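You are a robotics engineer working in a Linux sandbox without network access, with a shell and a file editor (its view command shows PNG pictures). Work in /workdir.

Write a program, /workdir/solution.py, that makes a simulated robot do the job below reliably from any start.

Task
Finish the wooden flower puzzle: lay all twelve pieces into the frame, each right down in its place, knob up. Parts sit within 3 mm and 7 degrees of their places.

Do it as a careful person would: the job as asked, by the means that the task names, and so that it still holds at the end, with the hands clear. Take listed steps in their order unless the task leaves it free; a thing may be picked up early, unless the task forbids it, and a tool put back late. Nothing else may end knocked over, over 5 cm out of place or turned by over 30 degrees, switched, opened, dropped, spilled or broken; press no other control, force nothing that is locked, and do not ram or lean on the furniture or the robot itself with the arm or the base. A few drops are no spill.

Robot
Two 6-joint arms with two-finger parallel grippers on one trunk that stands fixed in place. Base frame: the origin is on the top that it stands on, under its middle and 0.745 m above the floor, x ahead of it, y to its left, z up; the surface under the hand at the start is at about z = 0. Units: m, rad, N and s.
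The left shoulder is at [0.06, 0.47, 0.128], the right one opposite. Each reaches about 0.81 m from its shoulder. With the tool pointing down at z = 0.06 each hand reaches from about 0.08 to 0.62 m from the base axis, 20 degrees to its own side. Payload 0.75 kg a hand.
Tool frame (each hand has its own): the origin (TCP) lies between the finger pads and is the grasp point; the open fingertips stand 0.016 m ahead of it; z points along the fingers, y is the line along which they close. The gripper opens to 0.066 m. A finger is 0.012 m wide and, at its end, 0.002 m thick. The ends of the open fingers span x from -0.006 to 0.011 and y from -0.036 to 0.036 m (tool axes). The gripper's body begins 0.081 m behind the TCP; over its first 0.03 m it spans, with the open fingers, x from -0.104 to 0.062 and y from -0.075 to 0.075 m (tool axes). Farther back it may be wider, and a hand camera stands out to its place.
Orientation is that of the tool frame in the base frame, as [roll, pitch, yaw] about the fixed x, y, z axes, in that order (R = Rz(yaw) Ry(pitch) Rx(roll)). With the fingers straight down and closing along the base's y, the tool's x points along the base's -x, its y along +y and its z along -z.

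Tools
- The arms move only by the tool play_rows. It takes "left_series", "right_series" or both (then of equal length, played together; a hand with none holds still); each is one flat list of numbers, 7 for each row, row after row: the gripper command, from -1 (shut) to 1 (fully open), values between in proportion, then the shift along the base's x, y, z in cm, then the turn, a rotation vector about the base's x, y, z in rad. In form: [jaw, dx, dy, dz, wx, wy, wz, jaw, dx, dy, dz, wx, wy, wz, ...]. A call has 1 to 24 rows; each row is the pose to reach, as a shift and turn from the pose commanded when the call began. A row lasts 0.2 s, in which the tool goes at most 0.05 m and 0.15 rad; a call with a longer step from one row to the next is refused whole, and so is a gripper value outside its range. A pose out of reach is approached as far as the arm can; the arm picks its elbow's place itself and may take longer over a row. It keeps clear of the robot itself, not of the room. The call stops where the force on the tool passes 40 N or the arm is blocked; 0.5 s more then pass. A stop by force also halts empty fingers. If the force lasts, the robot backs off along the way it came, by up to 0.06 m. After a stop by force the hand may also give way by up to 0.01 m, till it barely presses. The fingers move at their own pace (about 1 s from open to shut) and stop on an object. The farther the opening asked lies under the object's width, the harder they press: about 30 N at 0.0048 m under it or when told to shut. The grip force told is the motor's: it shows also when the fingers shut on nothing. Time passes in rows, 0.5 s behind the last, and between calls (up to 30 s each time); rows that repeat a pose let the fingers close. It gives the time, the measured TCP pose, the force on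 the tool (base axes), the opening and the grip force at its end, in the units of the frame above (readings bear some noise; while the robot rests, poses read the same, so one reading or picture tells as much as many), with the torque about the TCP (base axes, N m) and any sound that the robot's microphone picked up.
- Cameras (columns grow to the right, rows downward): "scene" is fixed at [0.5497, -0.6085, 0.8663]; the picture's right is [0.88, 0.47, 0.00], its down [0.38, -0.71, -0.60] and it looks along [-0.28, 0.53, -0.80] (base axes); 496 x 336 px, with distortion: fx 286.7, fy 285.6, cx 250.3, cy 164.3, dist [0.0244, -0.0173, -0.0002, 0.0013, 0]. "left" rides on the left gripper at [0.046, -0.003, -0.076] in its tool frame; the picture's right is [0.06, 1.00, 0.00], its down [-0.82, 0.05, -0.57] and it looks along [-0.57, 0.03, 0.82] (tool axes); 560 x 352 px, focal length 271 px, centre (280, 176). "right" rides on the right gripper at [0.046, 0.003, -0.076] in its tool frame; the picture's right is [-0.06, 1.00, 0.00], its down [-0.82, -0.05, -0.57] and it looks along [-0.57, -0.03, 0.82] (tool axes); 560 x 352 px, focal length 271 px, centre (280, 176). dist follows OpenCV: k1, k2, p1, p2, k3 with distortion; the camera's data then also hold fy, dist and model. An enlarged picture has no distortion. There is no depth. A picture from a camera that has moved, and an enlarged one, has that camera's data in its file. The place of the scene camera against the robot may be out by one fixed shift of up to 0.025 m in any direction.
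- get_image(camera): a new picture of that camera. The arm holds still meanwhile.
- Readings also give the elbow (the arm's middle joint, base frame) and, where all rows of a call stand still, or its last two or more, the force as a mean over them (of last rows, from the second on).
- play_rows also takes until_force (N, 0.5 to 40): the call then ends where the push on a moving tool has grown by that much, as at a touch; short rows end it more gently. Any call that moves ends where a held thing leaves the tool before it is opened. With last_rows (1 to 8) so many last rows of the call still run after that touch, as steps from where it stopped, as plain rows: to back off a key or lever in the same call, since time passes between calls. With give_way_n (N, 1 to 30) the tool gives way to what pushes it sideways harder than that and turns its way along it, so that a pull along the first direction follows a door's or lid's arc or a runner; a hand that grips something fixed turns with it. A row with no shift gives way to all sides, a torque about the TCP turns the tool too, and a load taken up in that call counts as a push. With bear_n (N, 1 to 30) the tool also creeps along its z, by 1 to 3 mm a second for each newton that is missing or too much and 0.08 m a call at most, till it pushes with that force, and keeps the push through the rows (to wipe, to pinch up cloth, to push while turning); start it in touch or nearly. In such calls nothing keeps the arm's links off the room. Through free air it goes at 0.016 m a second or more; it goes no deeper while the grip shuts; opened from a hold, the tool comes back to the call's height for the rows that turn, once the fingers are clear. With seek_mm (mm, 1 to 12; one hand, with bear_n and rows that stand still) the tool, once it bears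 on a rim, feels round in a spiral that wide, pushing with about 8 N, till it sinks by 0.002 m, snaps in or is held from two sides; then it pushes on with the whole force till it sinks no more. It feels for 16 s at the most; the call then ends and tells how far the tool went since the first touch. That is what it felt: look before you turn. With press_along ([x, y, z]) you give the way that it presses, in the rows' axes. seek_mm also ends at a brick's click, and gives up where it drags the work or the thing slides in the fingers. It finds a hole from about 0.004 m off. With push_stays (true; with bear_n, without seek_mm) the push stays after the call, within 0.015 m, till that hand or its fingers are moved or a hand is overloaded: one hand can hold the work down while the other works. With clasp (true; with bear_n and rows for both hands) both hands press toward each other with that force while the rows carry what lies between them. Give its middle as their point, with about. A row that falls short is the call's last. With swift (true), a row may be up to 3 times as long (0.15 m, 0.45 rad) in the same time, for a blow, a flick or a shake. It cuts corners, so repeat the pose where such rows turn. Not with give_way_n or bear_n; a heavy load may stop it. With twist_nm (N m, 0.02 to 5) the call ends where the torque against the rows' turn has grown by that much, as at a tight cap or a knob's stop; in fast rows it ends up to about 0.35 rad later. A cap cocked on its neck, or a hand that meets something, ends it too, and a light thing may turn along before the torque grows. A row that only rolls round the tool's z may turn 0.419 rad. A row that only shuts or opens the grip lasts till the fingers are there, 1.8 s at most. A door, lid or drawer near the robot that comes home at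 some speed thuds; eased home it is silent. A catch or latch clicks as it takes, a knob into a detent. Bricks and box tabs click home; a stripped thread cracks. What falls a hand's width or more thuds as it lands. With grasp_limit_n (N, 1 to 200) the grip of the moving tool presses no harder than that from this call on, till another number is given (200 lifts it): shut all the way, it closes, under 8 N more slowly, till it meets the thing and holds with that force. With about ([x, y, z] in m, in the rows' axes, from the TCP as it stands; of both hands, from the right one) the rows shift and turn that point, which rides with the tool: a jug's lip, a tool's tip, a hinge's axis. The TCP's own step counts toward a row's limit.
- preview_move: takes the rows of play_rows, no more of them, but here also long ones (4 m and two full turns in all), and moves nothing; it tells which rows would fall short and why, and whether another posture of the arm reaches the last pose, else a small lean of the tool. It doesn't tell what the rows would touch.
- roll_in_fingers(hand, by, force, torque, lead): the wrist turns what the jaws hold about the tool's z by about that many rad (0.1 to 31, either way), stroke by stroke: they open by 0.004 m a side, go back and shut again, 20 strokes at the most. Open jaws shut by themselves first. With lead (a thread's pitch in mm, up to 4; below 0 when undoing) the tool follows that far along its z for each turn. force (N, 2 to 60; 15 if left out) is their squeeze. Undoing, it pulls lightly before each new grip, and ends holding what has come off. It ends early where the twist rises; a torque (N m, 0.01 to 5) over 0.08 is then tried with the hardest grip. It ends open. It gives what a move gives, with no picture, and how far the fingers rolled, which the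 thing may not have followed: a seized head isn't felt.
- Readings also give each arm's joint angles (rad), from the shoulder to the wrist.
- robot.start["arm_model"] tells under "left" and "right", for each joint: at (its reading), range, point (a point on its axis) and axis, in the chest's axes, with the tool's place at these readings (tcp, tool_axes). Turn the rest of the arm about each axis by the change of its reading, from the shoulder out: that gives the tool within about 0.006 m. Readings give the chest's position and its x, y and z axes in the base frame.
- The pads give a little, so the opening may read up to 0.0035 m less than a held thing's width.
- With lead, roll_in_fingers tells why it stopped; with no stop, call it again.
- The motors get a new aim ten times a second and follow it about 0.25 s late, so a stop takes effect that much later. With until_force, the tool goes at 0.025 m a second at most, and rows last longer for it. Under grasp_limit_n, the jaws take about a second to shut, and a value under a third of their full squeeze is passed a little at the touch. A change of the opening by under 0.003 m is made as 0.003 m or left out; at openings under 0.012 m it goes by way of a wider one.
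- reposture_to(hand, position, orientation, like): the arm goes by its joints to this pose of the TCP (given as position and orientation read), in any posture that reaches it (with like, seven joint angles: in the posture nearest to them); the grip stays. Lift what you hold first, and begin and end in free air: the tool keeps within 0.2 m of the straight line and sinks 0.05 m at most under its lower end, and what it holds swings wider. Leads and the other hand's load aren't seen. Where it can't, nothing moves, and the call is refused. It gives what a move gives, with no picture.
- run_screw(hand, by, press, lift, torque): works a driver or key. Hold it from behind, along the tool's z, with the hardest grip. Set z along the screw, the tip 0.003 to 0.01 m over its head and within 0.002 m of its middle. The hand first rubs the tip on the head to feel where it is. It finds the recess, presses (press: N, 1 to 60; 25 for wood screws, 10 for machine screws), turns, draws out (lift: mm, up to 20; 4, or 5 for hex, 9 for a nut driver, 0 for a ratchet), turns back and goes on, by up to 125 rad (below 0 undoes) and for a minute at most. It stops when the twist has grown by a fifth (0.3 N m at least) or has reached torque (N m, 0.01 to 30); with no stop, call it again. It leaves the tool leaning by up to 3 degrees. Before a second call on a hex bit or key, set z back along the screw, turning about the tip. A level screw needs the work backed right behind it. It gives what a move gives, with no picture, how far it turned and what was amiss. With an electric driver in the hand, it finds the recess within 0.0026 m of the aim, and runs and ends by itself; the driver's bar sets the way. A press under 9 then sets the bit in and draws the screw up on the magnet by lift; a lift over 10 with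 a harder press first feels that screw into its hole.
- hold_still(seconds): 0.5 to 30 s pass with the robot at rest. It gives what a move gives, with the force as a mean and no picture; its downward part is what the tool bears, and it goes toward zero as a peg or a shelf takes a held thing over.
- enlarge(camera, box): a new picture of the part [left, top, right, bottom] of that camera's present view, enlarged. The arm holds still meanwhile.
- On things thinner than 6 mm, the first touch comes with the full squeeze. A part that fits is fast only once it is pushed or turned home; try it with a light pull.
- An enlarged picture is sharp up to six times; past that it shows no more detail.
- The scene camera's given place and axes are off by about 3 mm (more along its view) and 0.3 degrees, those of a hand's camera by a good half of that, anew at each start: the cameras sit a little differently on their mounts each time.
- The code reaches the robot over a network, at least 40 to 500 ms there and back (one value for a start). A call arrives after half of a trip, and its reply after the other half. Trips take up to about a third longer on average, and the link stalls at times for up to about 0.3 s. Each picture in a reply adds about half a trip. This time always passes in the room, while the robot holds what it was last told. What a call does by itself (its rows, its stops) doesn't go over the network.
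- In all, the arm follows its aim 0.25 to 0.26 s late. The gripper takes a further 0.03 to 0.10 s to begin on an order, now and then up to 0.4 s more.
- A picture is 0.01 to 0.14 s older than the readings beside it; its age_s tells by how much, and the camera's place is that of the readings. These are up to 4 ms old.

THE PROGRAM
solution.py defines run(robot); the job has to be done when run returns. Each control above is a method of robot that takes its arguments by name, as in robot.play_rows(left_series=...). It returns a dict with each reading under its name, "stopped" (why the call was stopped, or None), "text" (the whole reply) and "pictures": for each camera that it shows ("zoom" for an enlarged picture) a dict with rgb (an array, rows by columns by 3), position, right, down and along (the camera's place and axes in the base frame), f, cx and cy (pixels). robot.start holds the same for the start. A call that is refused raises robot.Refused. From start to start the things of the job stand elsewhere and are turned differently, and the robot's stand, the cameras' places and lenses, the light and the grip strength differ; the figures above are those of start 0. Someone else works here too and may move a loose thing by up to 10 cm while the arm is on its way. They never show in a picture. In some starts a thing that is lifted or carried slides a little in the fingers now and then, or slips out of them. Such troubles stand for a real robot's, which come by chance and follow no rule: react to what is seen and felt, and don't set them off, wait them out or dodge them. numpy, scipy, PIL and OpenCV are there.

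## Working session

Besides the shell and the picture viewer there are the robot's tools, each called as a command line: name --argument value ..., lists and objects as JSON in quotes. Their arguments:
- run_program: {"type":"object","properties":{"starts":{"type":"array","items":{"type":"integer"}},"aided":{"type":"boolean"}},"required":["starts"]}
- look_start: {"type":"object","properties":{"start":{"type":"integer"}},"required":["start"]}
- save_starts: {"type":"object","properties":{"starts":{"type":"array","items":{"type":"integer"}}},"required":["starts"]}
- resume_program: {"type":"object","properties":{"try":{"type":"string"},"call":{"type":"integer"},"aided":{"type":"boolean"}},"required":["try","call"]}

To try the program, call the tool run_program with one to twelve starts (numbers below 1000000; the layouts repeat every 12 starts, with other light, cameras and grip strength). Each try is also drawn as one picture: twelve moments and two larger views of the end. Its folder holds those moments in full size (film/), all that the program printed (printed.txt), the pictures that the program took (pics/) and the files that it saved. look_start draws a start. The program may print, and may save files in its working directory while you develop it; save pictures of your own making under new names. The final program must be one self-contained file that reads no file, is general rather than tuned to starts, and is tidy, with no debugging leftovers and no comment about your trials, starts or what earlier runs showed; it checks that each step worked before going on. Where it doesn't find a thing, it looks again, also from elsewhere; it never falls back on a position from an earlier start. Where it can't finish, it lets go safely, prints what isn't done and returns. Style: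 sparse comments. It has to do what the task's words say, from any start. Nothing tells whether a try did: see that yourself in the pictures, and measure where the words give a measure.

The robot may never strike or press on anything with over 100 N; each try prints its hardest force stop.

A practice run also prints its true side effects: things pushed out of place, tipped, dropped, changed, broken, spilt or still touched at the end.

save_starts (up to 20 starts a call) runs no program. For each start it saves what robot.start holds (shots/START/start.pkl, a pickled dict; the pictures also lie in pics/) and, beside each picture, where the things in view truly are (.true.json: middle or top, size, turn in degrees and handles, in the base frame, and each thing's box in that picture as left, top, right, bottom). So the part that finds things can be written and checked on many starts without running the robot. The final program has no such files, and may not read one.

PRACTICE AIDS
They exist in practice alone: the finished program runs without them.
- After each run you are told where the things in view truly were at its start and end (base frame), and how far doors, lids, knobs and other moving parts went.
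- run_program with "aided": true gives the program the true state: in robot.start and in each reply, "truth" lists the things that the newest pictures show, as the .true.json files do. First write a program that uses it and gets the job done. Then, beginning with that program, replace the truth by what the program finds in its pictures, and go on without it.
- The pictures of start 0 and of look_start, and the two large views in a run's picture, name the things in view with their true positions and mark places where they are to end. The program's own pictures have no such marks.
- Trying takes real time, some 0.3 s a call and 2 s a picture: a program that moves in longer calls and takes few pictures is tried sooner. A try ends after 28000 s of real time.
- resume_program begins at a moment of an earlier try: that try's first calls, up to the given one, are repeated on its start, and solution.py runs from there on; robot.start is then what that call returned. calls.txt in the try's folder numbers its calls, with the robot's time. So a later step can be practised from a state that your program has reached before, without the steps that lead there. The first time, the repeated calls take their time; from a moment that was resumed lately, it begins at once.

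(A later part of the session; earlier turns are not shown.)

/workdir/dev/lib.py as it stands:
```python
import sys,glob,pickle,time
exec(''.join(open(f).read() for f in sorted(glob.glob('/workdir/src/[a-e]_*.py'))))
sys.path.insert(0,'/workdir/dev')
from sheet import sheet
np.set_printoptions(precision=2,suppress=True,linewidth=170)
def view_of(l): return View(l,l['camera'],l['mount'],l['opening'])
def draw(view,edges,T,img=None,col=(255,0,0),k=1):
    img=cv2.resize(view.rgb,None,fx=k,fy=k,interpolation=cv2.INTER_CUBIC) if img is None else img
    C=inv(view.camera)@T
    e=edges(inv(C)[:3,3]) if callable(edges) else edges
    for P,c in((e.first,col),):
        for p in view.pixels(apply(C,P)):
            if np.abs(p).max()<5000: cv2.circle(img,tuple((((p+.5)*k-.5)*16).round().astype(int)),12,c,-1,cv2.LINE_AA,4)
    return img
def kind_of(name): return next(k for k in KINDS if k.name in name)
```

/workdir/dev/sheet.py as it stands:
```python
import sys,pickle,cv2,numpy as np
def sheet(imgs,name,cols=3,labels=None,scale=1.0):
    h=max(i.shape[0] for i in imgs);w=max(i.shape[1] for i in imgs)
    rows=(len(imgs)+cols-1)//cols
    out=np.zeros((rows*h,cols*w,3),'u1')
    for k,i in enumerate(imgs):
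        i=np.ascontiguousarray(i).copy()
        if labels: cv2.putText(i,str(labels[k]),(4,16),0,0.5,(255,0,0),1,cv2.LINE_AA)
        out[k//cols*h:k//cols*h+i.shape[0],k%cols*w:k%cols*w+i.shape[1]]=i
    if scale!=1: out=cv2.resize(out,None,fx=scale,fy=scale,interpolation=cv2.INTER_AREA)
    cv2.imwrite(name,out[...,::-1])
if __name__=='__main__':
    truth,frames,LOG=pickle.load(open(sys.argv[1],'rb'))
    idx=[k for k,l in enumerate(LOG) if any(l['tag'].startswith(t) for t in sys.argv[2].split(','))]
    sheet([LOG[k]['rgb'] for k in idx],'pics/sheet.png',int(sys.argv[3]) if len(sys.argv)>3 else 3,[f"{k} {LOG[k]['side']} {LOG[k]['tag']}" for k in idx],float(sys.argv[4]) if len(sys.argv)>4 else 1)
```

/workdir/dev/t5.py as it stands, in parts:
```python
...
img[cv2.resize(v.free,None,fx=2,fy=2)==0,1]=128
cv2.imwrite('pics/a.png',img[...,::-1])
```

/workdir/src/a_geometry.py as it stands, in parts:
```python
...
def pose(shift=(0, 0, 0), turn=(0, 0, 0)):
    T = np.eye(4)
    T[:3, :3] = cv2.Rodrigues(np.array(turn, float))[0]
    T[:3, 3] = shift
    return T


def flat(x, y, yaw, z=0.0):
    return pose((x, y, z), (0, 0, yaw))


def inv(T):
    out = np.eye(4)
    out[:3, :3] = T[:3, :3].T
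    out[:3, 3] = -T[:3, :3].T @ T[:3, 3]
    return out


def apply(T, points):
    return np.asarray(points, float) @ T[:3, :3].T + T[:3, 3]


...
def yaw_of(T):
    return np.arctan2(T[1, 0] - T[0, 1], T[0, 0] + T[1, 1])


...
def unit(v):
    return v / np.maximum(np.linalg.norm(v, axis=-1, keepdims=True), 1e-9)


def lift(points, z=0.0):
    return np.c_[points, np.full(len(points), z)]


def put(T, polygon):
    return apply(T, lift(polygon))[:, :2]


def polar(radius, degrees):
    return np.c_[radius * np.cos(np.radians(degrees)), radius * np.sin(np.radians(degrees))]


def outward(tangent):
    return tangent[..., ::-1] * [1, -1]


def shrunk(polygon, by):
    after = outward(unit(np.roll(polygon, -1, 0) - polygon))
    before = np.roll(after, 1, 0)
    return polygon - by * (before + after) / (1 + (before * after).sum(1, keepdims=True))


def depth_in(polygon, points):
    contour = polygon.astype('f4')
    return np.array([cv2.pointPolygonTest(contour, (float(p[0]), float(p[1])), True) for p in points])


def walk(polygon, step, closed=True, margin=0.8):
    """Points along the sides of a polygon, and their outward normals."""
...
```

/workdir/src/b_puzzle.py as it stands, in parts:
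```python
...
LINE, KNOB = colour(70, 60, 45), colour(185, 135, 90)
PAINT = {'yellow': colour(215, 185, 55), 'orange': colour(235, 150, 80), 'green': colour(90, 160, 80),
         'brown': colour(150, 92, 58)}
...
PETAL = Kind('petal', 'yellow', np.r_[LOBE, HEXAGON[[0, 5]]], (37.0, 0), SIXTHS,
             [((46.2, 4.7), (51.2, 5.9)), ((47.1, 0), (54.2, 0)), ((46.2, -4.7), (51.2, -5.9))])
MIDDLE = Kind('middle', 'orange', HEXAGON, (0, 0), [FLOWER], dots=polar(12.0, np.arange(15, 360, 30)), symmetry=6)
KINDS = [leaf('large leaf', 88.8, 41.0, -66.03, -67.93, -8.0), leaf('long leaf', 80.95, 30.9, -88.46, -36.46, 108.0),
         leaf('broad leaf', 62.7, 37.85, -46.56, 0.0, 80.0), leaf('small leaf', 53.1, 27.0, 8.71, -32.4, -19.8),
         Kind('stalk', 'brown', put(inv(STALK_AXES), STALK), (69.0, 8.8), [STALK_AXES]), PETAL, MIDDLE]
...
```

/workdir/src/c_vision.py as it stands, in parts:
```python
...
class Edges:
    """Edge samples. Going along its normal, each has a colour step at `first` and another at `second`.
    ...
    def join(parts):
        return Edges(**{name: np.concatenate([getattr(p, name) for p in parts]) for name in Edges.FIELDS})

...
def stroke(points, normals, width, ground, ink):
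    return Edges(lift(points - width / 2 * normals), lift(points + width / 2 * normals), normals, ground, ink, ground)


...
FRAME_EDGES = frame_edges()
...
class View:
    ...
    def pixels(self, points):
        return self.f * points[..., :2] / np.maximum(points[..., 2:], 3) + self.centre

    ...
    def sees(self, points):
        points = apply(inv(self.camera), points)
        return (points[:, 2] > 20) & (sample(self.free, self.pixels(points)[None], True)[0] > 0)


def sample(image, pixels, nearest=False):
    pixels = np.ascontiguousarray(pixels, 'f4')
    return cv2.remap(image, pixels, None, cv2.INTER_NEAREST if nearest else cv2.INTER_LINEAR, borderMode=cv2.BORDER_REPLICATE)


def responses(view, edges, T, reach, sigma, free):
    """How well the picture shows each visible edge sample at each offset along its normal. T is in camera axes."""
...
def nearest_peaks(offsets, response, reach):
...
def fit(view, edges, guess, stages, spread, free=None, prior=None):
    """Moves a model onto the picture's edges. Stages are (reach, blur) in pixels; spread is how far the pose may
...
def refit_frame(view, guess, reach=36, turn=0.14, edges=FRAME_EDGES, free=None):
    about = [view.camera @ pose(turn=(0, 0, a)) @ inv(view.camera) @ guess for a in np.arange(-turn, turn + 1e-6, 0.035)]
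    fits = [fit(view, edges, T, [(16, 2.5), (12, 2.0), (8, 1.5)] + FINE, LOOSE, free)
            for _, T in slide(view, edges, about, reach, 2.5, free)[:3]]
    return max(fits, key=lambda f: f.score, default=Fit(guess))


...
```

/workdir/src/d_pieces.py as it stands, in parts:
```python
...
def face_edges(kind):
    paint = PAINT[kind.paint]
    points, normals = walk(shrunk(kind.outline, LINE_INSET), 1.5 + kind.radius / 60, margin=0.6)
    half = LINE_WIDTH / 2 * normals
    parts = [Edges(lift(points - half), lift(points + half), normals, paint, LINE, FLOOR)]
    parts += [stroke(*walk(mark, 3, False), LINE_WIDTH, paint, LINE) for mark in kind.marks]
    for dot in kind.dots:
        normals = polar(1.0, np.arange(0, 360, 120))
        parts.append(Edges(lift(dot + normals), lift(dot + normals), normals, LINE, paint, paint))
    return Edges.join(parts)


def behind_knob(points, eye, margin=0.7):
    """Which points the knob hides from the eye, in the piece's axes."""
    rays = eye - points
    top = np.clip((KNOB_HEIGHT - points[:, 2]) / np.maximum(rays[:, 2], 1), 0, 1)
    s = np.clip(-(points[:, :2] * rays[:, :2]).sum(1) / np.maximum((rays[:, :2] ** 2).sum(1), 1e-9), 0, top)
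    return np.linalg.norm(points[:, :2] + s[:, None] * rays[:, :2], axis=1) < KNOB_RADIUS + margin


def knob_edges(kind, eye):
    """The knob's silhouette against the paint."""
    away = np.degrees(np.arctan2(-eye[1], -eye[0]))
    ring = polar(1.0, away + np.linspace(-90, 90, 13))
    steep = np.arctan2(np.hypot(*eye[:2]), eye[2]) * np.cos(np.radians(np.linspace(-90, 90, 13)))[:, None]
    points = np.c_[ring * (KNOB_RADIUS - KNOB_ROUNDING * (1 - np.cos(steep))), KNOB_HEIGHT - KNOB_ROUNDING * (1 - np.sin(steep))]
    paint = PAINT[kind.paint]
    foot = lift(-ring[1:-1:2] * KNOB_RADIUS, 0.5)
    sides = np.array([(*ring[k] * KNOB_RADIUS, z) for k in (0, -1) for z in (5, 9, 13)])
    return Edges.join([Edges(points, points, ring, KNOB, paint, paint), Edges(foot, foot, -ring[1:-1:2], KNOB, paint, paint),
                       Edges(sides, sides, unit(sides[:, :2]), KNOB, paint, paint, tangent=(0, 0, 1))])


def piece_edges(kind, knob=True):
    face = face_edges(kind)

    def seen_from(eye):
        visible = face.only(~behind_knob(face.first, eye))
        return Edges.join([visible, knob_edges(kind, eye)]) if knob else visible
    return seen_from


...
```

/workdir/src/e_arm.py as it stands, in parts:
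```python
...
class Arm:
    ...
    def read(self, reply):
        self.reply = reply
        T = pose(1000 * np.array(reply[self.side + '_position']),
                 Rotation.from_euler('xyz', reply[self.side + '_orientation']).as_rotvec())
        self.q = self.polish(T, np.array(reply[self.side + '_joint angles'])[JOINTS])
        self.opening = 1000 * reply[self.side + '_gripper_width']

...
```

View /workdir/pics/sheet.png

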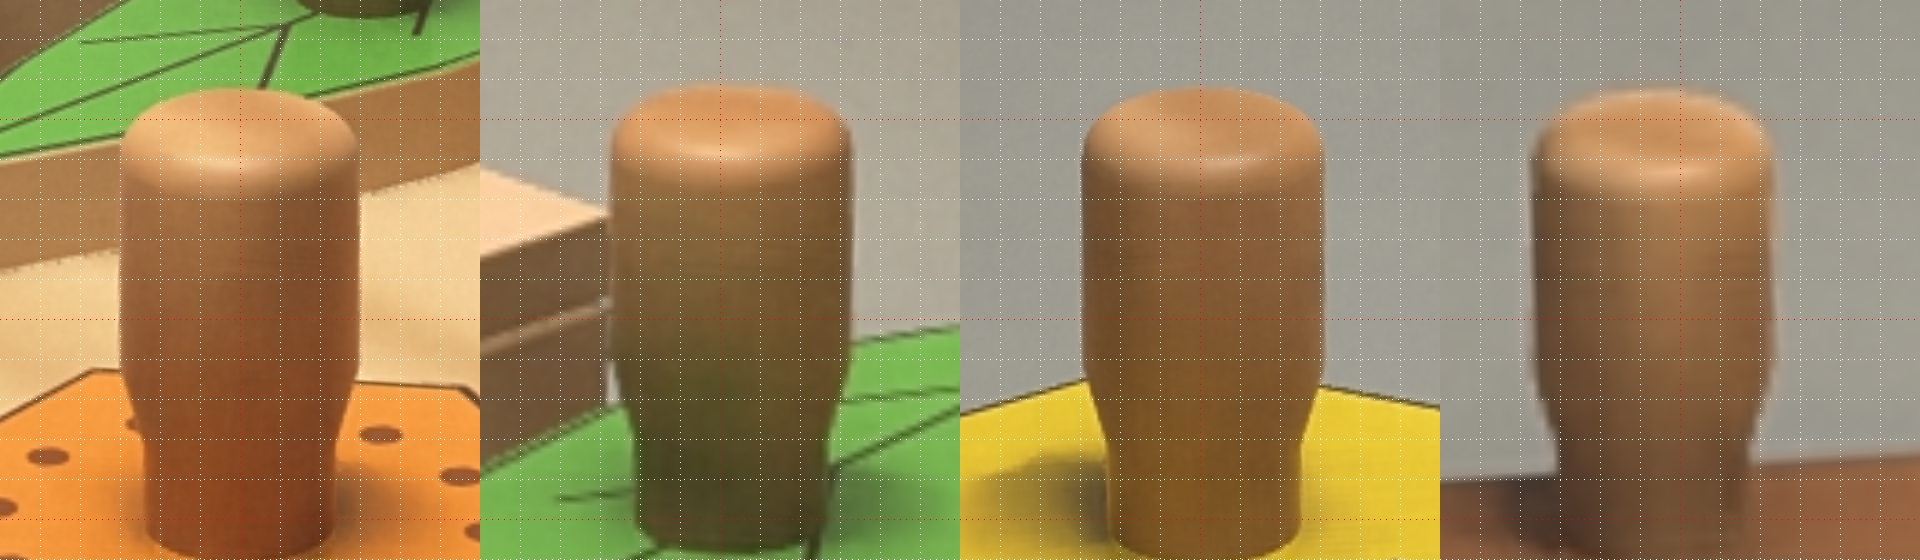

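```bash
cd /workdir && cat > dev/t8.py <<'EOF'
exec(open('/workdir/dev/lib.py').read())
from scipy.sparse import lil_matrix
obs=pickle.load(open('dev/t7.pkl','rb'))
res={}
def dark_centre(v,P,N,T,half=1.1):
    # offset (mm, along N) of the darkest line near P
    C=inv(v.camera)@T; s=np.arange(-half,half+1e-6,.05)
    g=cv2.GaussianBlur(v.log[...,:2].mean(2),(0,0),.6)
    tang=np.c_[-N[:,1],N[:,0]]
    prof=0
    for a in (-.5,0,.5):
        X=P[:,None]+s[:,None]*N[:,None]+a*tang[:,None]
        prof=prof+sample(g,v.pixels(apply(C,np.concatenate([X,0*X[...,:1]],-1))))/3
    w=7
    ridge=np.minimum(prof[:,:-2*w],prof[:,2*w:])-prof[:,w:-w]
    k=ridge.argmax(1); q=ridge.max(1)
    off=[]
    for p,kk in zip(prof,k):
        seg=p[kk:kk+2*w+1]; lev=min(seg[0],seg[-1]); d=np.maximum(lev-seg-.4*(lev-seg.min()),0)
        off.append((d*s[kk:kk+2*w+1]).sum()/max(d.sum(),1e-9))
    ok=v.sees(apply(T,lift(P)))&~behind_knob(lift(P),inv(C)[:3,3],1.5)&(q>.06)
    return np.array(off),ok
for kind in KINDS:
    O=[o for o in obs if o['kind']==kind.name and o['l']['f']>380]
    poly=shrunk(kind.cell,1.2); n=len(poly); Ts=[o['T'] for o in O]; V=[view_of(o['l']) for o in O]
    cam0=[v.camera for v in V]
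    for it in range(4):
        rows=[]
        for j,(v,T) in enumerate(zip(V,Ts)):
            for e in range(n):
                a,b=poly[e],poly[(e+1)%n]
                if np.linalg.norm(b-a)<2.5: continue
                P,N=walk(np.array([a,b]),1.5,False,1.0)
                off,ok=dark_centre(v,P,N,T,1.5 if it==0 else .9)
                px=v.pixels(apply(inv(v.camera)@T,lift(P+off[:,None]*N)))
                for p in px[ok]: rows.append((j,e,*p))
        rows=np.array(rows);jj=rows[:,0].astype(int);ee=rows[:,1].astype(int)
        def unpack(x):
            return poly+x[:2*n].reshape(n,2),[T@pose(y[:3],y[3:]) for T,y in zip(Ts,x[2*n+1:].reshape(-1,6))]
        def f(x):
            p,TT=unpack(x);r=np.zeros(len(rows));pr=[]
            N=outward(unit(np.roll(p,-1,0)-p))
            for j,(v,T) in enumerate(zip(V,TT)):
                m=jj==j;C=inv(T)@v.camera
                rays=lift((rows[m,2:]-v.centre)/v.f,1)@C[:3,:3].T
                X=(C[:3,3]-rays*C[2,3]/rays[:,2:])[:,:2]
                r[m]=((X-p[ee[m]])*N[ee[m]]).sum(1)/.06
                pr+=[(T[2,3]-O[j]['z']-7-x[2*n])/.5,T[0,2]/.003,T[1,2]/.003]
            return np.r_[r,pr,(p-shrunk(kind.cell,1.2)).ravel()/2,x[2*n]/.001]
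        s=least_squares(f,np.zeros(2*n+1+6*len(V)),loss='soft_l1',x_scale=np.r_[np.ones(2*n+1),[1,1,1,.01,.01,.01]*len(V)],max_nfev=15)
        poly,Ts=unpack(s.x)
    N=outward(unit(np.roll(kind.cell,-1,0)-kind.cell));mid=(poly+np.roll(poly,-1,0))/2
    print(kind.name,len(O),'mad',(np.median(np.abs(s.fun[:len(rows)]))*.06).round(3),'inset',((kind.cell-mid)*N).sum(1),'dz',np.array([T[2,3]-o['z']-7 for T,o in zip(Ts,O)]).round(1))
    res[kind.name]=(poly,Ts,[o['id'] for o in O])
pickle.dump(res,open('dev/t8.pkl','wb'))
EOF
time python dev/t8.py
```

```text
large leaf 5 mad 0.011 inset [1.45 1.45 1.49 1.45 1.47 1.32 1.21 1.37 1.48 1.45 1.48 1.46 1.42 1.32] dz [ 0.1 -0.4  0.3 -0.1  0.1]
long leaf 6 mad 0.007 inset [1.31 1.36 1.36 1.39 1.35 1.23 1.19 1.25 1.37 1.38 1.33 1.35 1.29 1.22] dz [ 0.1  0.5 -0.2 -0.3  0.   0.1]
broad leaf 4 mad 0.008 inset [1.3  1.36 1.43 1.39 1.45 1.33 1.24 1.4  1.44 1.38 1.41 1.34 1.29 1.25] dz [ 1.1 -0.2 -0.2 -0.1]
small leaf 6 mad 0.007 inset [1.44 1.5  1.52 1.49 1.49 1.41 1.25 1.42 1.5  1.47 1.51 1.51 1.45 1.45] dz [ 0.3  0.1  0.   0.1 -0.2 -0.3]
stalk 6 mad 0.013 inset [1.34 1.6  1.39 1.36 1.11 1.34 1.29 1.42 1.4  1.39 1.06 1.25] dz [-0.2 -1.9  0.2  0.2  6.8  0. ]
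petal 32 mad 0.005 inset [1.28 1.16 1.06 1.1  1.17 1.29 1.03 1.02 1.04] dz [ 0.8 -0.  -0.8  0.2 -0.3  0.3  0.8  0.5 -0.1 -0.3 -0.5  0.6  1.1  0.6  0.2 -0.2 -0.4  0.1 -0.2 -0.5  1.1 -0.1 -0.1 -0.4 -0.2 -0.8 -0.6  0.6  0.8  0.  -0.2  0.1]
middle 7 mad 0.006 inset [1.04 1.06 0.98 1.04 1.06 0.98] dz [ 0.1  0.5  0.6  0.  -0.4 -0.4 -0.3]
real	0m39.312s
user	0m47.822s
sys	0m0.225s
```

```bash
cd /workdir && cat > dev/t9.py <<'EOF'
exec(open('/workdir/dev/lib.py').read())
obs={o['id']:o for o in pickle.load(open('dev/t7.pkl','rb'))}
res=pickle.load(open('dev/t8.pkl','rb'))
for k in KINDS:
    poly=res[k.name][0]
    print(k.name,[np.ptp(shrunk(poly,-d),axis=0).round(2) for d in (.4,.5,.6,.7)])
    print('  ',poly.round(2).tolist())
# profile across edges facing away from the camera, and down walls facing it
s=np.arange(-1.2,1.61,.1);acc=[]
poly,Ts,ids=res['petal']
for T,i in zip(Ts,ids):
    v=view_of(obs[i]['l']);C=inv(v.camera)@T;eye=inv(C)[:3,3]
    if v.f<700: continue
    P,N=walk(poly,1.5,True,2)
    ok=(((eye[:2]-P)*N).sum(1)<-15)&v.sees(apply(T,lift(P)))&~behind_knob(lift(P),eye,3)
    X=P[ok,None]+s[:,None]*N[ok,None]
    if ok.any(): acc.append(sample(v.rgb.astype('f4'),v.pixels(apply(C,np.concatenate([X,0*X[...,:1]],-1)))))
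acc=np.concatenate(acc).mean(0)
for a,b in zip(s,acc): print(round(a,1),b.round(),end='; ')
imgs=[]
for name,i in (('middle',('011',4,31)),('petal',('011',4,47)),('long leaf',('011',4,37))):
    poly,Ts,ids=res[name];T=Ts[ids.index(i)];v=view_of(obs[i]['l']);C=inv(v.camera)@T;eye=inv(C)[:3,3]
    P,N=walk(shrunk(poly,-.55),.5,True,2);ok=(unit(eye[:2]-P)*N).sum(1)>.8
    z=np.arange(1.5,-10,-.05)
    X=lift(P[ok])[None]+z[:,None,None]*np.array([0,0,1.])
    im=cv2.resize(sample(v.rgb,v.pixels(apply(C,X))),(300,len(z)))
    im=cv2.resize(im,None,fx=1,fy=2)
    for g in range(-9,2): im[int((1.5-g)*40),:150:4]=(255,255,255) if g else (255,0,0)
    imgs.append(im)
for k in (PETAL,MIDDLE,KINDS[0]):
    poly,Ts,ids=res[k.name]
    x,y=np.meshgrid(np.arange(-25,25,.1) if k.paint!='green' else np.arange(-40,52,.1),np.arange(23,-23,-.1));P=np.stack([x,y,0*x],-1);S=0;W=0
    for T,i in zip(Ts,ids):
        v=view_of(obs[i]['l']);C=inv(v.camera)@T;px=v.pixels(apply(C,P))
        w=(sample(v.free,px,True)*~behind_knob(P.reshape(-1,3),inv(C)[:3,3]).reshape(x.shape))[...,None]
        S=S+sample(v.rgb.astype('f4'),px)*w;W=W+w
    im=(S/np.maximum(W,1)).astype('u1');pickle.dump((im,x,y),open(f'dev/tpl_{k.paint}.pkl','wb'));imgs.append(im)
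cv2.imwrite('pics/a.png',np.vstack([np.hstack(imgs[:3]+[imgs[3]]),np.hstack([imgs[4],imgs[5][:,:900]])])[...,::-1])
EOF
python dev/t9.py
```

```text
large leaf [array([87.08, 38.78]), array([87.28, 38.99]), array([87.49, 39.19]), array([87.69, 39.39])]
   [[-36.77, -3.53], [-31.65, -10.61], [-22.42, -16.23], [-8.57, -18.98], [7.63, -17.48], [27.22, -11.09], [49.5, -0.48], [49.48, 0.43], [27.09, 11.11], [7.61, 17.48], [-8.59, 18.99], [-22.37, 16.26], [-31.75, 10.53], [-36.77, 3.6]]
long leaf [array([79.39, 28.9 ]), array([79.59, 29.1 ]), array([79.79, 29.3 ]), array([80. , 29.5])]
   [[-33.48, -2.62], [-29.02, -7.63], [-20.42, -12.04], [-7.79, -14.04], [7.17, -12.84], [24.77, -8.18], [45.04, -0.16], [45.03, 0.14], [24.81, 8.14], [7.1, 12.86], [-7.9, 14.05], [-20.38, 12.08], [-29.03, 7.64], [-33.54, 2.61]]
broad leaf [array([61.07, 35.78]), array([61.28, 35.98]), array([61.48, 36.18]), array([61.68, 36.39])]
   [[-25.63, -3.57], [-22.1, -9.76], [-15.76, -14.92], [-6.01, -17.47], [5.32, -16.08], [19.21, -10.03], [34.59, -0.46], [34.53, 0.37], [19.0, 10.12], [5.38, 16.08], [-5.99, 17.49], [-15.7, 14.97], [-22.12, 9.79], [-25.67, 3.47]]
small leaf [array([50.69, 24.74]), array([50.76, 24.95]), array([50.83, 25.15]), array([50.9 , 25.35])]
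   [[-21.33, -2.37], [-18.52, -6.59], [-13.07, -10.2], [-5.11, -11.96], [4.4, -11.0], [15.79, -6.91], [29.07, -0.0], [29.06, -0.02], [15.76, 6.91], [4.32, 11.02], [-5.07, 11.97], [-13.03, 10.23], [-18.49, 6.6], [-21.34, 2.33]]
stalk [array([135.6 ,  23.39]), array([135.8 ,  23.62]), array([136.  ,  23.85]), array([136.2 ,  24.08])]
   [[40.82, 1.55], [13.46, 5.28], [-14.22, 6.43], [-41.5, 4.48], [-67.89, -0.93], [-67.91, -16.05], [-41.8, -9.42], [-13.98, -6.08], [13.28, -5.98], [41.4, -8.51], [66.87, -12.82], [66.88, -4.21]]
petal [array([40.78, 41.93]), array([40.99, 42.15]), array([41.2 , 42.36]), array([41.42, 42.58])]
   [[0.61, -20.53], [9.8, -17.63], [16.52, -10.59], [22.21, -0.06], [16.5, 10.61], [9.8, 17.63], [0.59, 20.53], [-17.71, 9.92], [-17.7, -9.93]]
middle [array([35.4 , 40.72]), array([35.6 , 40.95]), array([35.8 , 41.18]), array([36.  , 41.42])]
   [[17.29, 9.9], [0.02, 19.9], [-17.3, 9.87], [-17.29, -9.9], [-0.03, -19.9], [17.3, -9.87]]
-1.2 [165. 140.  51.]; -1.1 [165. 140.  51.]; -1.0 [165. 140.  51.]; -0.9 [165. 140.  51.]; -0.8 [166. 141.  52.]; -0.7 [166. 142.  56.]; -0.6 [167. 144.  62.]; -0.5 [166. 144.  71.]; -0.4 [151. 131.  70.]; -0.3 [116. 100.  52.]; -0.2 [84. 71. 36.]; -0.1 [71. 59. 34.]; 0.0 [68. 58. 36.]; 0.1 [71. 60. 36.]; 0.2 [85. 71. 41.]; 0.3 [114.  98.  61.]; 0.4 [141. 123.  81.]; 0.5 [147. 128.  85.]; 0.6 [141. 122.  82.]; 0.7 [133. 115.  81.]; 0.8 [130. 112.  84.]; 0.9 [128. 112.  87.]; 1.0 [128. 112.  90.]; 1.1 [128. 113.  91.]; 1.2 [129. 113.  92.]; 1.3 [129. 113.  92.]; 1.4 [129. 114.  92.]; 1.5 [129. 114.  93.]; 1.6 [130. 114.  93.]; 
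```

View /workdir/pics/a.png

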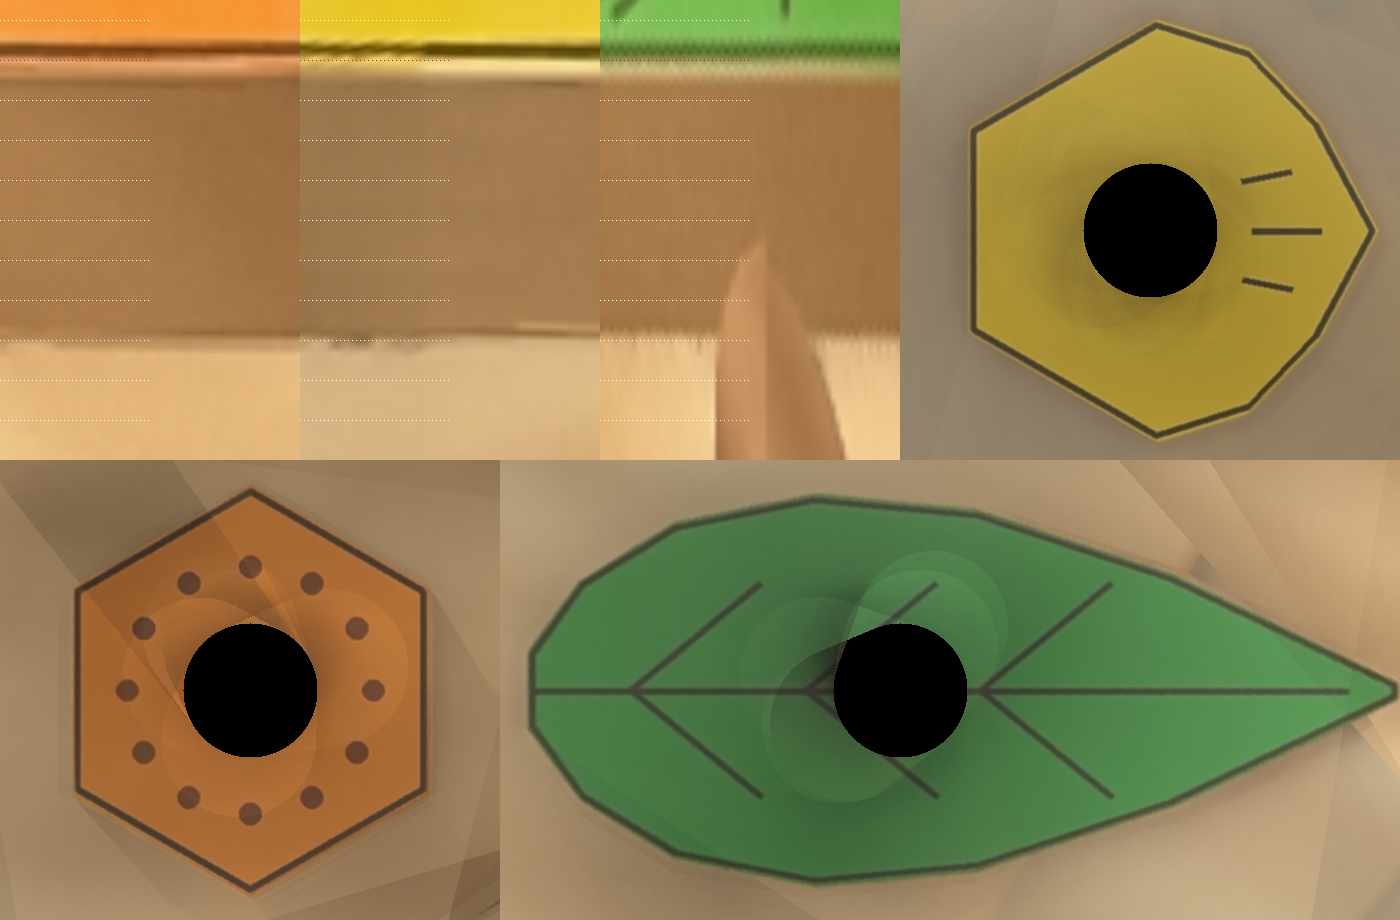

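```bash
cd /workdir && cat > dev/t10.py <<'EOF'
exec(open('/workdir/dev/lib.py').read())
obs={o['id']:o for o in pickle.load(open('dev/t7.pkl','rb'))}
res=pickle.load(open('dev/t8.pkl','rb'))
def knob(eye,paint):
    away=np.degrees(np.arctan2(-eye[1],-eye[0]));a=np.linspace(-90,90,25)
    ring=polar(1.0,away+a);steep=np.arctan2(np.hypot(*eye[:2]),eye[2])*np.cos(np.radians(a))[:,None]
    P=np.c_[ring*(6-1.6*(1-np.cos(steep))),19.7-1.6*(1-np.sin(steep))]
    ring2=polar(1.0,away+np.linspace(105,255,8));P2=lift(ring2*6,8.5)
    return Edges.join([Edges(P,P,ring,KNOB,paint,paint),Edges(P2,P2,ring2,KNOB,paint,paint)])
for k in KINDS:
    poly,Ts,ids=res[k.name];M=cv2.moments(shrunk(poly,-.7).astype('f4'));c=np.array([M['m10'],M['m01']])/M['m00']
    out=[]
    for T,i in zip(Ts,ids):
        if obs[i]['tag']=='side':continue
        v=view_of(obs[i]['l'])
        f=fit(v,lambda eye:knob(eye,PAINT[k.paint]),T,[(10,2),(6,1.5),(4,1),(3,1)],(2,2,.01,.0001,.0001,.0001))
        out.append((*(inv(T)@f.T)[:2,3],f.score))
    out=np.array(out);print(k.name,'centroid',c,'knob',np.median(out,0),out[:,:2].std(0), out[:5].ravel() if k.name=='stalk' else '')
# marks on the leaves
for k in KINDS[:4]:
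    poly,Ts,ids=res[k.name]
    x,y=np.meshgrid(np.arange(-40,52,.1),np.arange(23,-23,-.1));P=np.stack([x,y,0*x],-1);S=0;W=0
    for T,i in zip(Ts,ids):
        v=view_of(obs[i]['l']);C=inv(v.camera)@T;px=v.pixels(apply(C,P))
        w=(sample(v.free,px,True)*~behind_knob(P.reshape(-1,3),inv(C)[:3,3]).reshape(x.shape))
        g=sample(v.log[...,1].copy(),px);g=g-cv2.medianBlur((g*40).astype('u1'),31)/40
        S=S+g*w;W=W+w
    g=S/np.maximum(W,1);m=(g<-.18)&(depth_in(poly,np.c_[x.ravel(),y.ravel()]).reshape(x.shape)>1.0)
    print(k.name,'rib',x[m&(abs(y)<.2)].min().round(1),x[m&(abs(y)<.2)].max().round(1))
    n,lab=cv2.connectedComponents((m&(abs(y)>1)).astype('u1'))
    for j in range(1,n):
        Q=np.c_[x[lab==j],y[lab==j]]
        if len(Q)>60:
            a,b=np.polyfit(Q[:,1],Q[:,0],1);e=np.sign(Q[0,1])*(np.abs(Q[:,1]).max()-.2)
            print('    from',b.round(2),'to',(a*e+b).round(2),e.round(2))
im,x,y=pickle.load(open('dev/tpl_orange.pkl','rb'));m=(im[...,0]<135)&(im[...,0]>30)&(np.hypot(x,y)<15)&(np.hypot(x,y)>9);print('dots r',np.hypot(x,y)[m].mean(),np.sqrt(m.sum()*.01/12/np.pi))
im,x,y=pickle.load(open('dev/tpl_yellow.pkl','rb'));m=(im[...,0]<120)&(x>8)&(x<18)&(abs(y)<7)
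for s in(y>2,abs(y)<2,y<-2): q=m&s;p=np.polyfit(x[q],y[q],1);print([(e.round(2),np.polyval(p,e).round(2)) for e in(x[q].min(),x[q].max())])
EOF
python dev/t10.py
```

```text
large leaf centroid [ 0.83 -0.  ] knob [-0.78 -0.02  0.72] [0.09 0.05] 
long leaf centroid [0.72 0.  ] knob [-0.72 -0.04  0.58] [0.08 0.07] 
broad leaf centroid [0.52 0.  ] knob [-0.55 -0.03  0.67] [0.03 0.03] 
small leaf centroid [0.35 0.  ] knob [-0.46  0.01  0.38] [0.07 0.15] 
stalk centroid [-6.04 -2.89] knob [1.67 0.24 0.5 ] [1.21 0.72] [ 1.67  0.2   0.63  2.01  0.24  0.5   1.53  0.7   0.72  1.73  1.1   0.34 -1.27 -1.05  0.09]
petal centroid [ 0.99 -0.  ] knob [ 0.21 -0.04  0.48] [0.08 0.06] 
middle centroid [-0.  0.] knob [ 0.   -0.04  0.29] [0.32 0.34] 
large leaf rib -35.7 44.9
    from -26.91 to -14.1 10.6
    from -9.48 to 3.43 10.6
    from 8.01 to 20.95 10.6
    from -8.34 to -6.29 2.9
    from -26.93 to -13.97 -10.6
    from 7.98 to 21.07 -10.6
    from -9.07 to -6.14 -2.8
    from -9.41 to 3.58 -10.6
long leaf rib -32.5 40.9
    from -24.59 to -12.8 7.9
    from -7.45 to 3.07 7.9
    from 7.35 to 19.15 7.9
    from -24.62 to -12.65 -7.9
    from 7.34 to 19.14 -7.8
    from -7.61 to 3.08 -7.8
broad leaf rib -24.6 31.5
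    from -19.05 to -9.93 9.7
    from 5.72 to 14.65 9.7
    from -6.5 to 2.3 9.6
    from -18.94 to -9.8 -9.8
    from 5.72 to 14.73 -9.8
    from -6.54 to 2.49 -9.8
small leaf rib -20.3 26.2
    from -15.77 to -8.27 6.8
    from 4.79 to 12.26 6.8
    from -15.89 to -8.27 -6.8
    from 4.75 to 12.24 -6.8
dots r 12.353411729029542 1.1337730918069724
[(np.float64(9.1), np.float64(4.86)), (np.float64(14.1), np.float64(5.85))]
[(np.float64(10.2), np.float64(-0.1)), (np.float64(17.1), np.float64(-0.1))]
[(np.float64(9.2), np.float64(-4.96)), (np.float64(14.2), np.float64(-5.94))]
```

```bash
cd /workdir && cat > dev/t11.py <<'EOF'
exec(open('/workdir/dev/lib.py').read())
res=pickle.load(open('dev/t8.pkl','rb'))
off=dict(zip([k.name for k in KINDS],[(-.78,0),(-.72,0),(-.55,0),(-.46,0),(1.7,.3),(.2,0),(0,0)]))
for k in KINDS:
    p=res[k.name][0]-off[k.name]
    if k.paint=='green': h=(p[:7]*[1,-1]+p[7:][::-1])/2; print(k.name,h.round(2).T.tolist())
    else: print(k.name,p.round(2).tolist())
    T=k.places[0]@pose((*off[k.name],0));print('    place',T[:2,3],np.degrees(yaw_of(T)))
EOF
python dev/t11.py
```

```text
large leaf [[-35.99, -30.92, -21.61, -7.8, 8.4, 27.94, 50.27], [3.57, 10.57, 16.24, 18.99, 17.48, 11.1, 0.46]]
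    place [-29.08 -73.12] -8.0
long leaf [[-32.79, -28.3, -19.68, -7.13, 7.86, 25.51, 45.76], [2.62, 7.64, 12.06, 14.05, 12.85, 8.16, 0.15]]
    place [-98.97  -4.12] 108.0
broad leaf [[-25.1, -21.56, -15.18, -5.45, 5.9, 19.65, 35.11], [3.52, 9.78, 14.94, 17.48, 16.08, 10.07, 0.42]]
    place [-41.98  25.95] 80.0
small leaf [[-20.87, -18.05, -12.59, -4.63, 4.82, 16.23, 29.53], [2.35, 6.6, 10.22, 11.97, 11.01, 6.91, -0.01]]
    place [ 29.71 -39.96] -19.8
stalk [[39.12, 1.25], [11.76, 4.98], [-15.92, 6.13], [-43.2, 4.18], [-69.59, -1.23], [-69.61, -16.35], [-43.5, -9.72], [-15.68, -6.38], [11.58, -6.28], [39.7, -8.81], [65.17, -13.12], [65.18, -4.51]]
    place [-60.85 -33.87] 39.07
petal [[0.41, -20.53], [9.6, -17.63], [16.32, -10.59], [22.01, -0.06], [16.3, 10.61], [9.6, 17.63], [0.39, 20.53], [-17.91, 9.92], [-17.9, -9.93]]
    place [106.49  49.99] 22.0
middle [[17.29, 9.9], [0.02, 19.9], [-17.3, 9.87], [-17.29, -9.9], [-0.03, -19.9], [17.3, -9.87]]
    place [72.   36.05] 22.0
```

```bash
cd /workdir && cat > src/b_puzzle.py <<'EOF'
# ---------------------------------------------------------------- the puzzle
# Frame axes: origin in the middle of the top face, x toward the flower.
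# Piece axes: origin on the top face under the knob, x toward the tip.

FRAME_HEIGHT, RECESS_DEPTH, BOARD_HEIGHT = 18.0, 5.4, 8.0
THICKNESS, CLEARANCE, LINE_INSET, LINE_WIDTH = 7.0, 0.6, 0.72, 0.65
KNOB_HEIGHT, KNOB_NECK, KNOB_RADIUS, KNOB_ROUNDING = 19.7, 8.5, 6.0, 1.6
FRAME_OUTLINE = np.array([(-140, -105), (140, -105), (140, 105), (-140, 105)], float)
STEMS = [((-3.7, 0), (20, 10.7)), ((-46, -0.3), (-48.8, -17.7)), ((-88.5, -36.7), (-85.5, -45)),
         ((-78.2, -59.7), (-69.8, -68.3)), ((-18.5, -14), (9.5, -31.5))]
CLOUDS = [(-123.5, 90.5, 14, 4.9), (-106.3, 86.3, 17, 5.8), (106.7, 94.8, 11.3, 3.9), (120.7, 90.6, 12.8, 4.4),
          (102.7, -69.5, 29.7, 6.5)]


def colour(*rgb):
    return np.log(np.array(rgb, float) + 20)


CREAM, PEACH, PINK, CLOUD = colour(235, 226, 212), colour(228, 180, 140), colour(232, 122, 148), colour(238, 234, 224)
FLOOR, WALL, INK, TABLE = colour(215, 185, 130), colour(135, 100, 60), colour(90, 70, 60), colour(150, 152, 147)
LINE, KNOB = colour(70, 60, 45), colour(175, 125, 85)
PAINT = {'yellow': colour(215, 185, 55), 'orange': colour(225, 135, 70), 'green': colour(90, 160, 80),
         'brown': colour(150, 92, 58)}


def wave(x):
    return -16.8 + 2.9 * np.sin(x * np.pi / 20)


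def print_colour(points):
    k = np.clip(points[:, 1:2] / 105, 0, 1)
    return np.where(points[:, 1:2] < wave(points[:, :1]), PINK, CREAM * (1 - k) + PEACH * k)


class Kind:
    """A shape of piece: the dark line printed round its face, other prints, and its places in the frame."""

    def __init__(self, name, paint, line, places, marks=(), dots=(), symmetry=1):
        self.name, self.paint, self.line, self.places = name, paint, line, places
        self.marks, self.dots, self.symmetry = np.array(marks, float), dots, symmetry
        self.outline = shrunk(line, -LINE_INSET)
        self.radius = np.linalg.norm(self.outline, axis=1).max()

    def recess(self, place):
        return put(place, shrunk(self.outline, -CLEARANCE))


def seat(x, y, degrees):
    return flat(x, y, np.radians(degrees), THICKNESS - RECESS_DEPTH)


def mirrored(x, y):
    return np.array([(a, -b) for a, b in zip(x, y)] + [(a, b) for a, b in zip(x[::-1], y[::-1]) if b], float)


def leaf(name, place, x, y):
    length = x[-1] - x[0] + 0.95
    veins = [((x[0] + 1, 0), (0.52 * length, 0))]
    veins += [((at * length, 0), ((at + 0.148) * length, side * 0.56 * max(y))) for at in (-0.3, -0.1, 0.1) for side in (-1, 1)]
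    return Kind(name, 'green', mirrored(x, y), [place], veins)


FLOWER = seat(72.0, 36.05, 22.0)
PETAL = Kind('petal', 'yellow', mirrored([-17.9, 0.4, 9.6, 16.31, 22.01], [9.93, 20.53, 17.63, 10.6, 0]),
             [FLOWER @ flat(0, 0, k * np.pi / 3) @ pose((37.2, 0, 0)) for k in range(6)],
             [((8.9, 4.9), (13.95, 5.9)), ((10.0, 0), (16.9, 0)), ((8.9, -4.9), (13.95, -5.9))])
MIDDLE = Kind('middle', 'orange', polar(19.92, np.arange(30, 390, 60)), [FLOWER], dots=polar(12.35, np.arange(0, 360, 30)),
              symmetry=6)
STALK = Kind('stalk', 'brown', np.array([
    (39.12, 1.25), (11.76, 4.98), (-15.92, 6.13), (-43.2, 4.18), (-69.59, -1.23), (-69.61, -16.35), (-43.5, -9.72),
    (-15.68, -6.38), (11.58, -6.28), (39.7, -8.81), (65.17, -13.12), (65.18, -4.51)]), [seat(-60.85, -33.87, 39.07)])
LEAVES = [leaf('large leaf', seat(-29.08, -73.12, -8.0), [-35.99, -30.92, -21.61, -7.8, 8.4, 27.94, 50.27],
               [3.57, 10.57, 16.24, 18.99, 17.48, 11.1, 0.46]),
          leaf('long leaf', seat(-98.97, -4.12, 108.0), [-32.79, -28.3, -19.68, -7.13, 7.86, 25.51, 45.76],
               [2.62, 7.64, 12.06, 14.05, 12.85, 8.16, 0.15]),
          leaf('broad leaf', seat(-41.98, 25.95, 80.0), [-25.1, -21.56, -15.18, -5.45, 5.9, 19.65, 35.11],
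               [3.52, 9.78, 14.94, 17.48, 16.08, 10.07, 0.42]),
          leaf('small leaf', seat(29.71, -39.96, -19.8), [-20.87, -18.05, -12.59, -4.63, 4.82, 16.23, 29.4],
               [2.35, 6.6, 10.22, 11.97, 11.01, 6.91, 0.05])]
KINDS = LEAVES + [STALK, PETAL, MIDDLE]
LOBE = shrunk(PETAL.outline, -CLEARANCE / 2)[1:7]
RECESSES = [k.recess(k.places[0]) for k in LEAVES + [STALK]]
RECESSES.append(shrunk(np.vstack([put(T, LOBE) for T in PETAL.places]), -CLEARANCE / 2))


EOF
python - <<'EOF'
s=open('/workdir/src/d_pieces.py').read()
s=s.replace("walk(shrunk(kind.outline, LINE_INSET), 1.5","walk(kind.line, 1.5")
s=s.replace("""        normals = polar(1.0, np.arange(0, 360, 120))
        parts.append(Edges(lift(dot + normals), lift(dot + normals), normals, LINE, paint, paint))""","""        normals = unit(np.array([dot, outward(dot)]))
        parts.append(stroke(np.array([dot, dot]), normals, 2.2, paint, LINE))""")
i=s.index("def knob_edges");j=s.index("def piece_edges")
s=s[:i]+'''def knob_edges(kind, eye):
    """The silhouette of the knob's head against the paint."""
    away, round_top = np.degrees(np.arctan2(-eye[1], -eye[0])), np.linspace(-90, 90, 13)
    far, near = polar(1.0, away + round_top), polar(1.0, away + np.linspace(105, 255, 6))
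    steep = np.arctan2(np.hypot(*eye[:2]), eye[2]) * np.cos(np.radians(round_top))[:, None]
    top = np.c_[far * (KNOB_RADIUS - KNOB_ROUNDING * (1 - np.cos(steep))), KNOB_HEIGHT - KNOB_ROUNDING * (1 - np.sin(steep))]
    rim = np.r_[top, lift(near * KNOB_RADIUS, KNOB_NECK)]
    sides = np.array([(*far[k] * KNOB_RADIUS, z) for k in (0, -1) for z in (10, 13, 16)])
    paint = PAINT[kind.paint]
    return Edges.join([Edges(rim, rim, np.r_[far, near], KNOB, paint, paint),
                       Edges(sides, sides, unit(sides[:, :2]), KNOB, paint, paint, tangent=(0, 0, 1))])


'''+s[j:]
open('/workdir/src/d_pieces.py','w').write(s)
EOF
cat > dev/t12.py <<'EOF'
exec(open('/workdir/dev/lib.py').read())
owner=np.full(len(FRAME_EDGES.first),-1)
for k,r in enumerate(RECESSES): owner[(np.abs(depth_in(r,FRAME_EDGES.first))<.01)&FRAME_EDGES.wall]=k
cent=[r.mean(0) for r in RECESSES]
rows=[];H=np.zeros((25,25));g=np.zeros(25)
for run,st in (('010',0),('010',1),('010',3),('010',4),('011',7)):
  truth,frame,LOG=pickle.load(open(f'runs/{run}_start{st}/log.pkl','rb'))
  for l in LOG:
    if l['tag']!='cal': continue
    v=view_of(l);f=refit_frame(v,frame)
    if f.score<.6: continue
    T=inv(v.camera)@f.T;E=FRAME_EDGES
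    seen,X,across,offsets,resp=responses(v,E,T,2,.8,v.free);off,q=nearest_peaks(offsets,resp,2)
    pull=np.c_[across,-(across*X[:,:2]).sum(1)/X[:,2]]*v.f/X[:,2:]@T[:3,:3]
    J=np.c_[pull,np.cross(E.first[seen],pull)];K=np.zeros((len(seen),25))
    gap=((v.pixels(apply(T,E.second[seen]))-v.pixels(X))*across).sum(1)
    for k in range(6):
        m=owner[seen]==k;d=E.first[seen][m,:2]-cent[k]
        K[m,4*k:4*k+2]=pull[m,:2];K[m,4*k+2]=(d[:,0]*pull[m,1]-d[:,1]*pull[m,0])*np.pi/180;K[m,4*k+3]=-(pull[m]*E.normal[seen][m]).sum(1)
    m=(owner[seen]>=0)&(gap>0);K[m,24]=-.5*pull[m,2]
    w=(q/(1+(off/.5)**2))**2*np.where(owner[seen]>=0,1,.3)
    A=J.T@(J*w[:,None]);B=J.T@(K*w[:,None]);H+=K.T@(K*w[:,None])-B.T@np.linalg.solve(A,B);g+=K.T@(w*off)-B.T@np.linalg.solve(A,J.T@(w*off))
    mm=off/-(pull*E.normal[seen]).sum(1)
    rows+=[(owner[s],s,m_,gp>0,q_) for s,m_,gp,q_ in zip(seen,mm,gap,q) if owner[s]>=0 and q_>.4]
x=np.linalg.solve(H+np.eye(25)*.1,g)
print(x[:24].reshape(6,4),'depth',x[24])
rows=np.array(rows)
for k in range(6):
    r=rows[rows[:,0]==k];print(k,'facing',np.median(r[r[:,3]==1,2]).round(2),'hidden',np.median(r[r[:,3]==0,2]).round(2))
    print('    ',np.array([np.median(r[r[:,1]==s,2]) for s in np.unique(r[:,1])[::2]]).round(1))
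EOF
python dev/t12.py
```

```text
[[ 0.05  0.08 -0.02  0.  ]
 [ 0.07 -0.02  0.01 -0.1 ]
 [ 0.06  0.07  0.01 -0.03]
 [ 0.26 -0.04 -0.16  0.  ]
 [ 0.05  0.04 -0.12 -0.08]
 [ 0.08 -0.01  0.01 -0.16]] depth -0.020498518146600173
0 facing -0.02 hidden 0.06
     [-0.1 -0.1 -0.  -0.  -0.  -0.1  0.  -0.   0.   0.  -0.  -0.  -0.  -0.1 -0.2 -0.3 -0.   0.  -0.   0.   0.1  0.1  0.2  0.1  0.2  0.2  0.2  0.1 -0.  -0.2 -0.2]
1 facing -0.17 hidden -0.09
     [-0.3 -0.1 -0.2 -0.1 -0.1 -0.  -0.  -0.  -0.1 -0.1 -0.2 -0.2 -0.2 -0.2 -0.4 -0.2 -0.3 -0.2 -0.1 -0.2 -0.1 -0.1 -0.2 -0.  -0.1 -0.1  0.  -0.1 -0.3]
2 facing -0.07 hidden -0.03
     [-0.2 -0.2 -0.  -0.  -0.  -0.   0.   0.  -0.1 -0.1 -0.2 -0.1 -0.  -0.   0.1  0.1  0.  -0.  -0.   0.  -0.1 -0.2 -0.1]
3 facing 0.05 hidden -0.05
     [-0.3 -0.3 -0.   0.1  0.2  0.2  0.2  0.2 -0.1 -0.1  0.   0.1  0.1  0.   0.1 -0.  -0.2 -0.2]
4 facing -0.09 hidden -0.09
     [-0.2 -0.2 -0.2  0.9 -0.1 -0.1 -0.   0.   0.   0.   0.1  0.1  0.  -0.   0.  -0.  -0.  -0.2 -0.1 -0.2 -0.3 -0.3 -0.  -0.  -0.1 -0.1 -0.1 -0.1 -0.1 -0.1 -0.1 -0.1 -0.1
 -0.1 -0.  -0.1 -0.1 -0.1 -0.1  0.5  0.   0.   0.  -0.5 -0.5 -0.3 -0.3 -0.3 -0.2]
5 facing -0.2 hidden -0.14
     [-0.1 -0.2 -0.1 -0.2 -0.3 -0.1 -0.1 -0.2 -0.2 -0.1 -0.  -0.1 -0.1 -0.1 -0.2 -0.5 -0.3 -0.2 -0.2  0.1  0.  -0.1 -0.1 -0.3 -0.3 -0.3 -0.2 -0.1 -0.2 -0.1 -0.1 -0.1 -0.1
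 -0.2 -0.3 -0.4 -0.2 -0.1 -0.2 -0.1 -0.1 -0.1 -0.2 -0.2 -0.3 -0.2 -0.3 -0.2 -0.4 -0.1 -0.1 -0.1 -0.2 -0.2 -0.3 -0.3 -0.3 -0.1 -0.2 -0.2]
```

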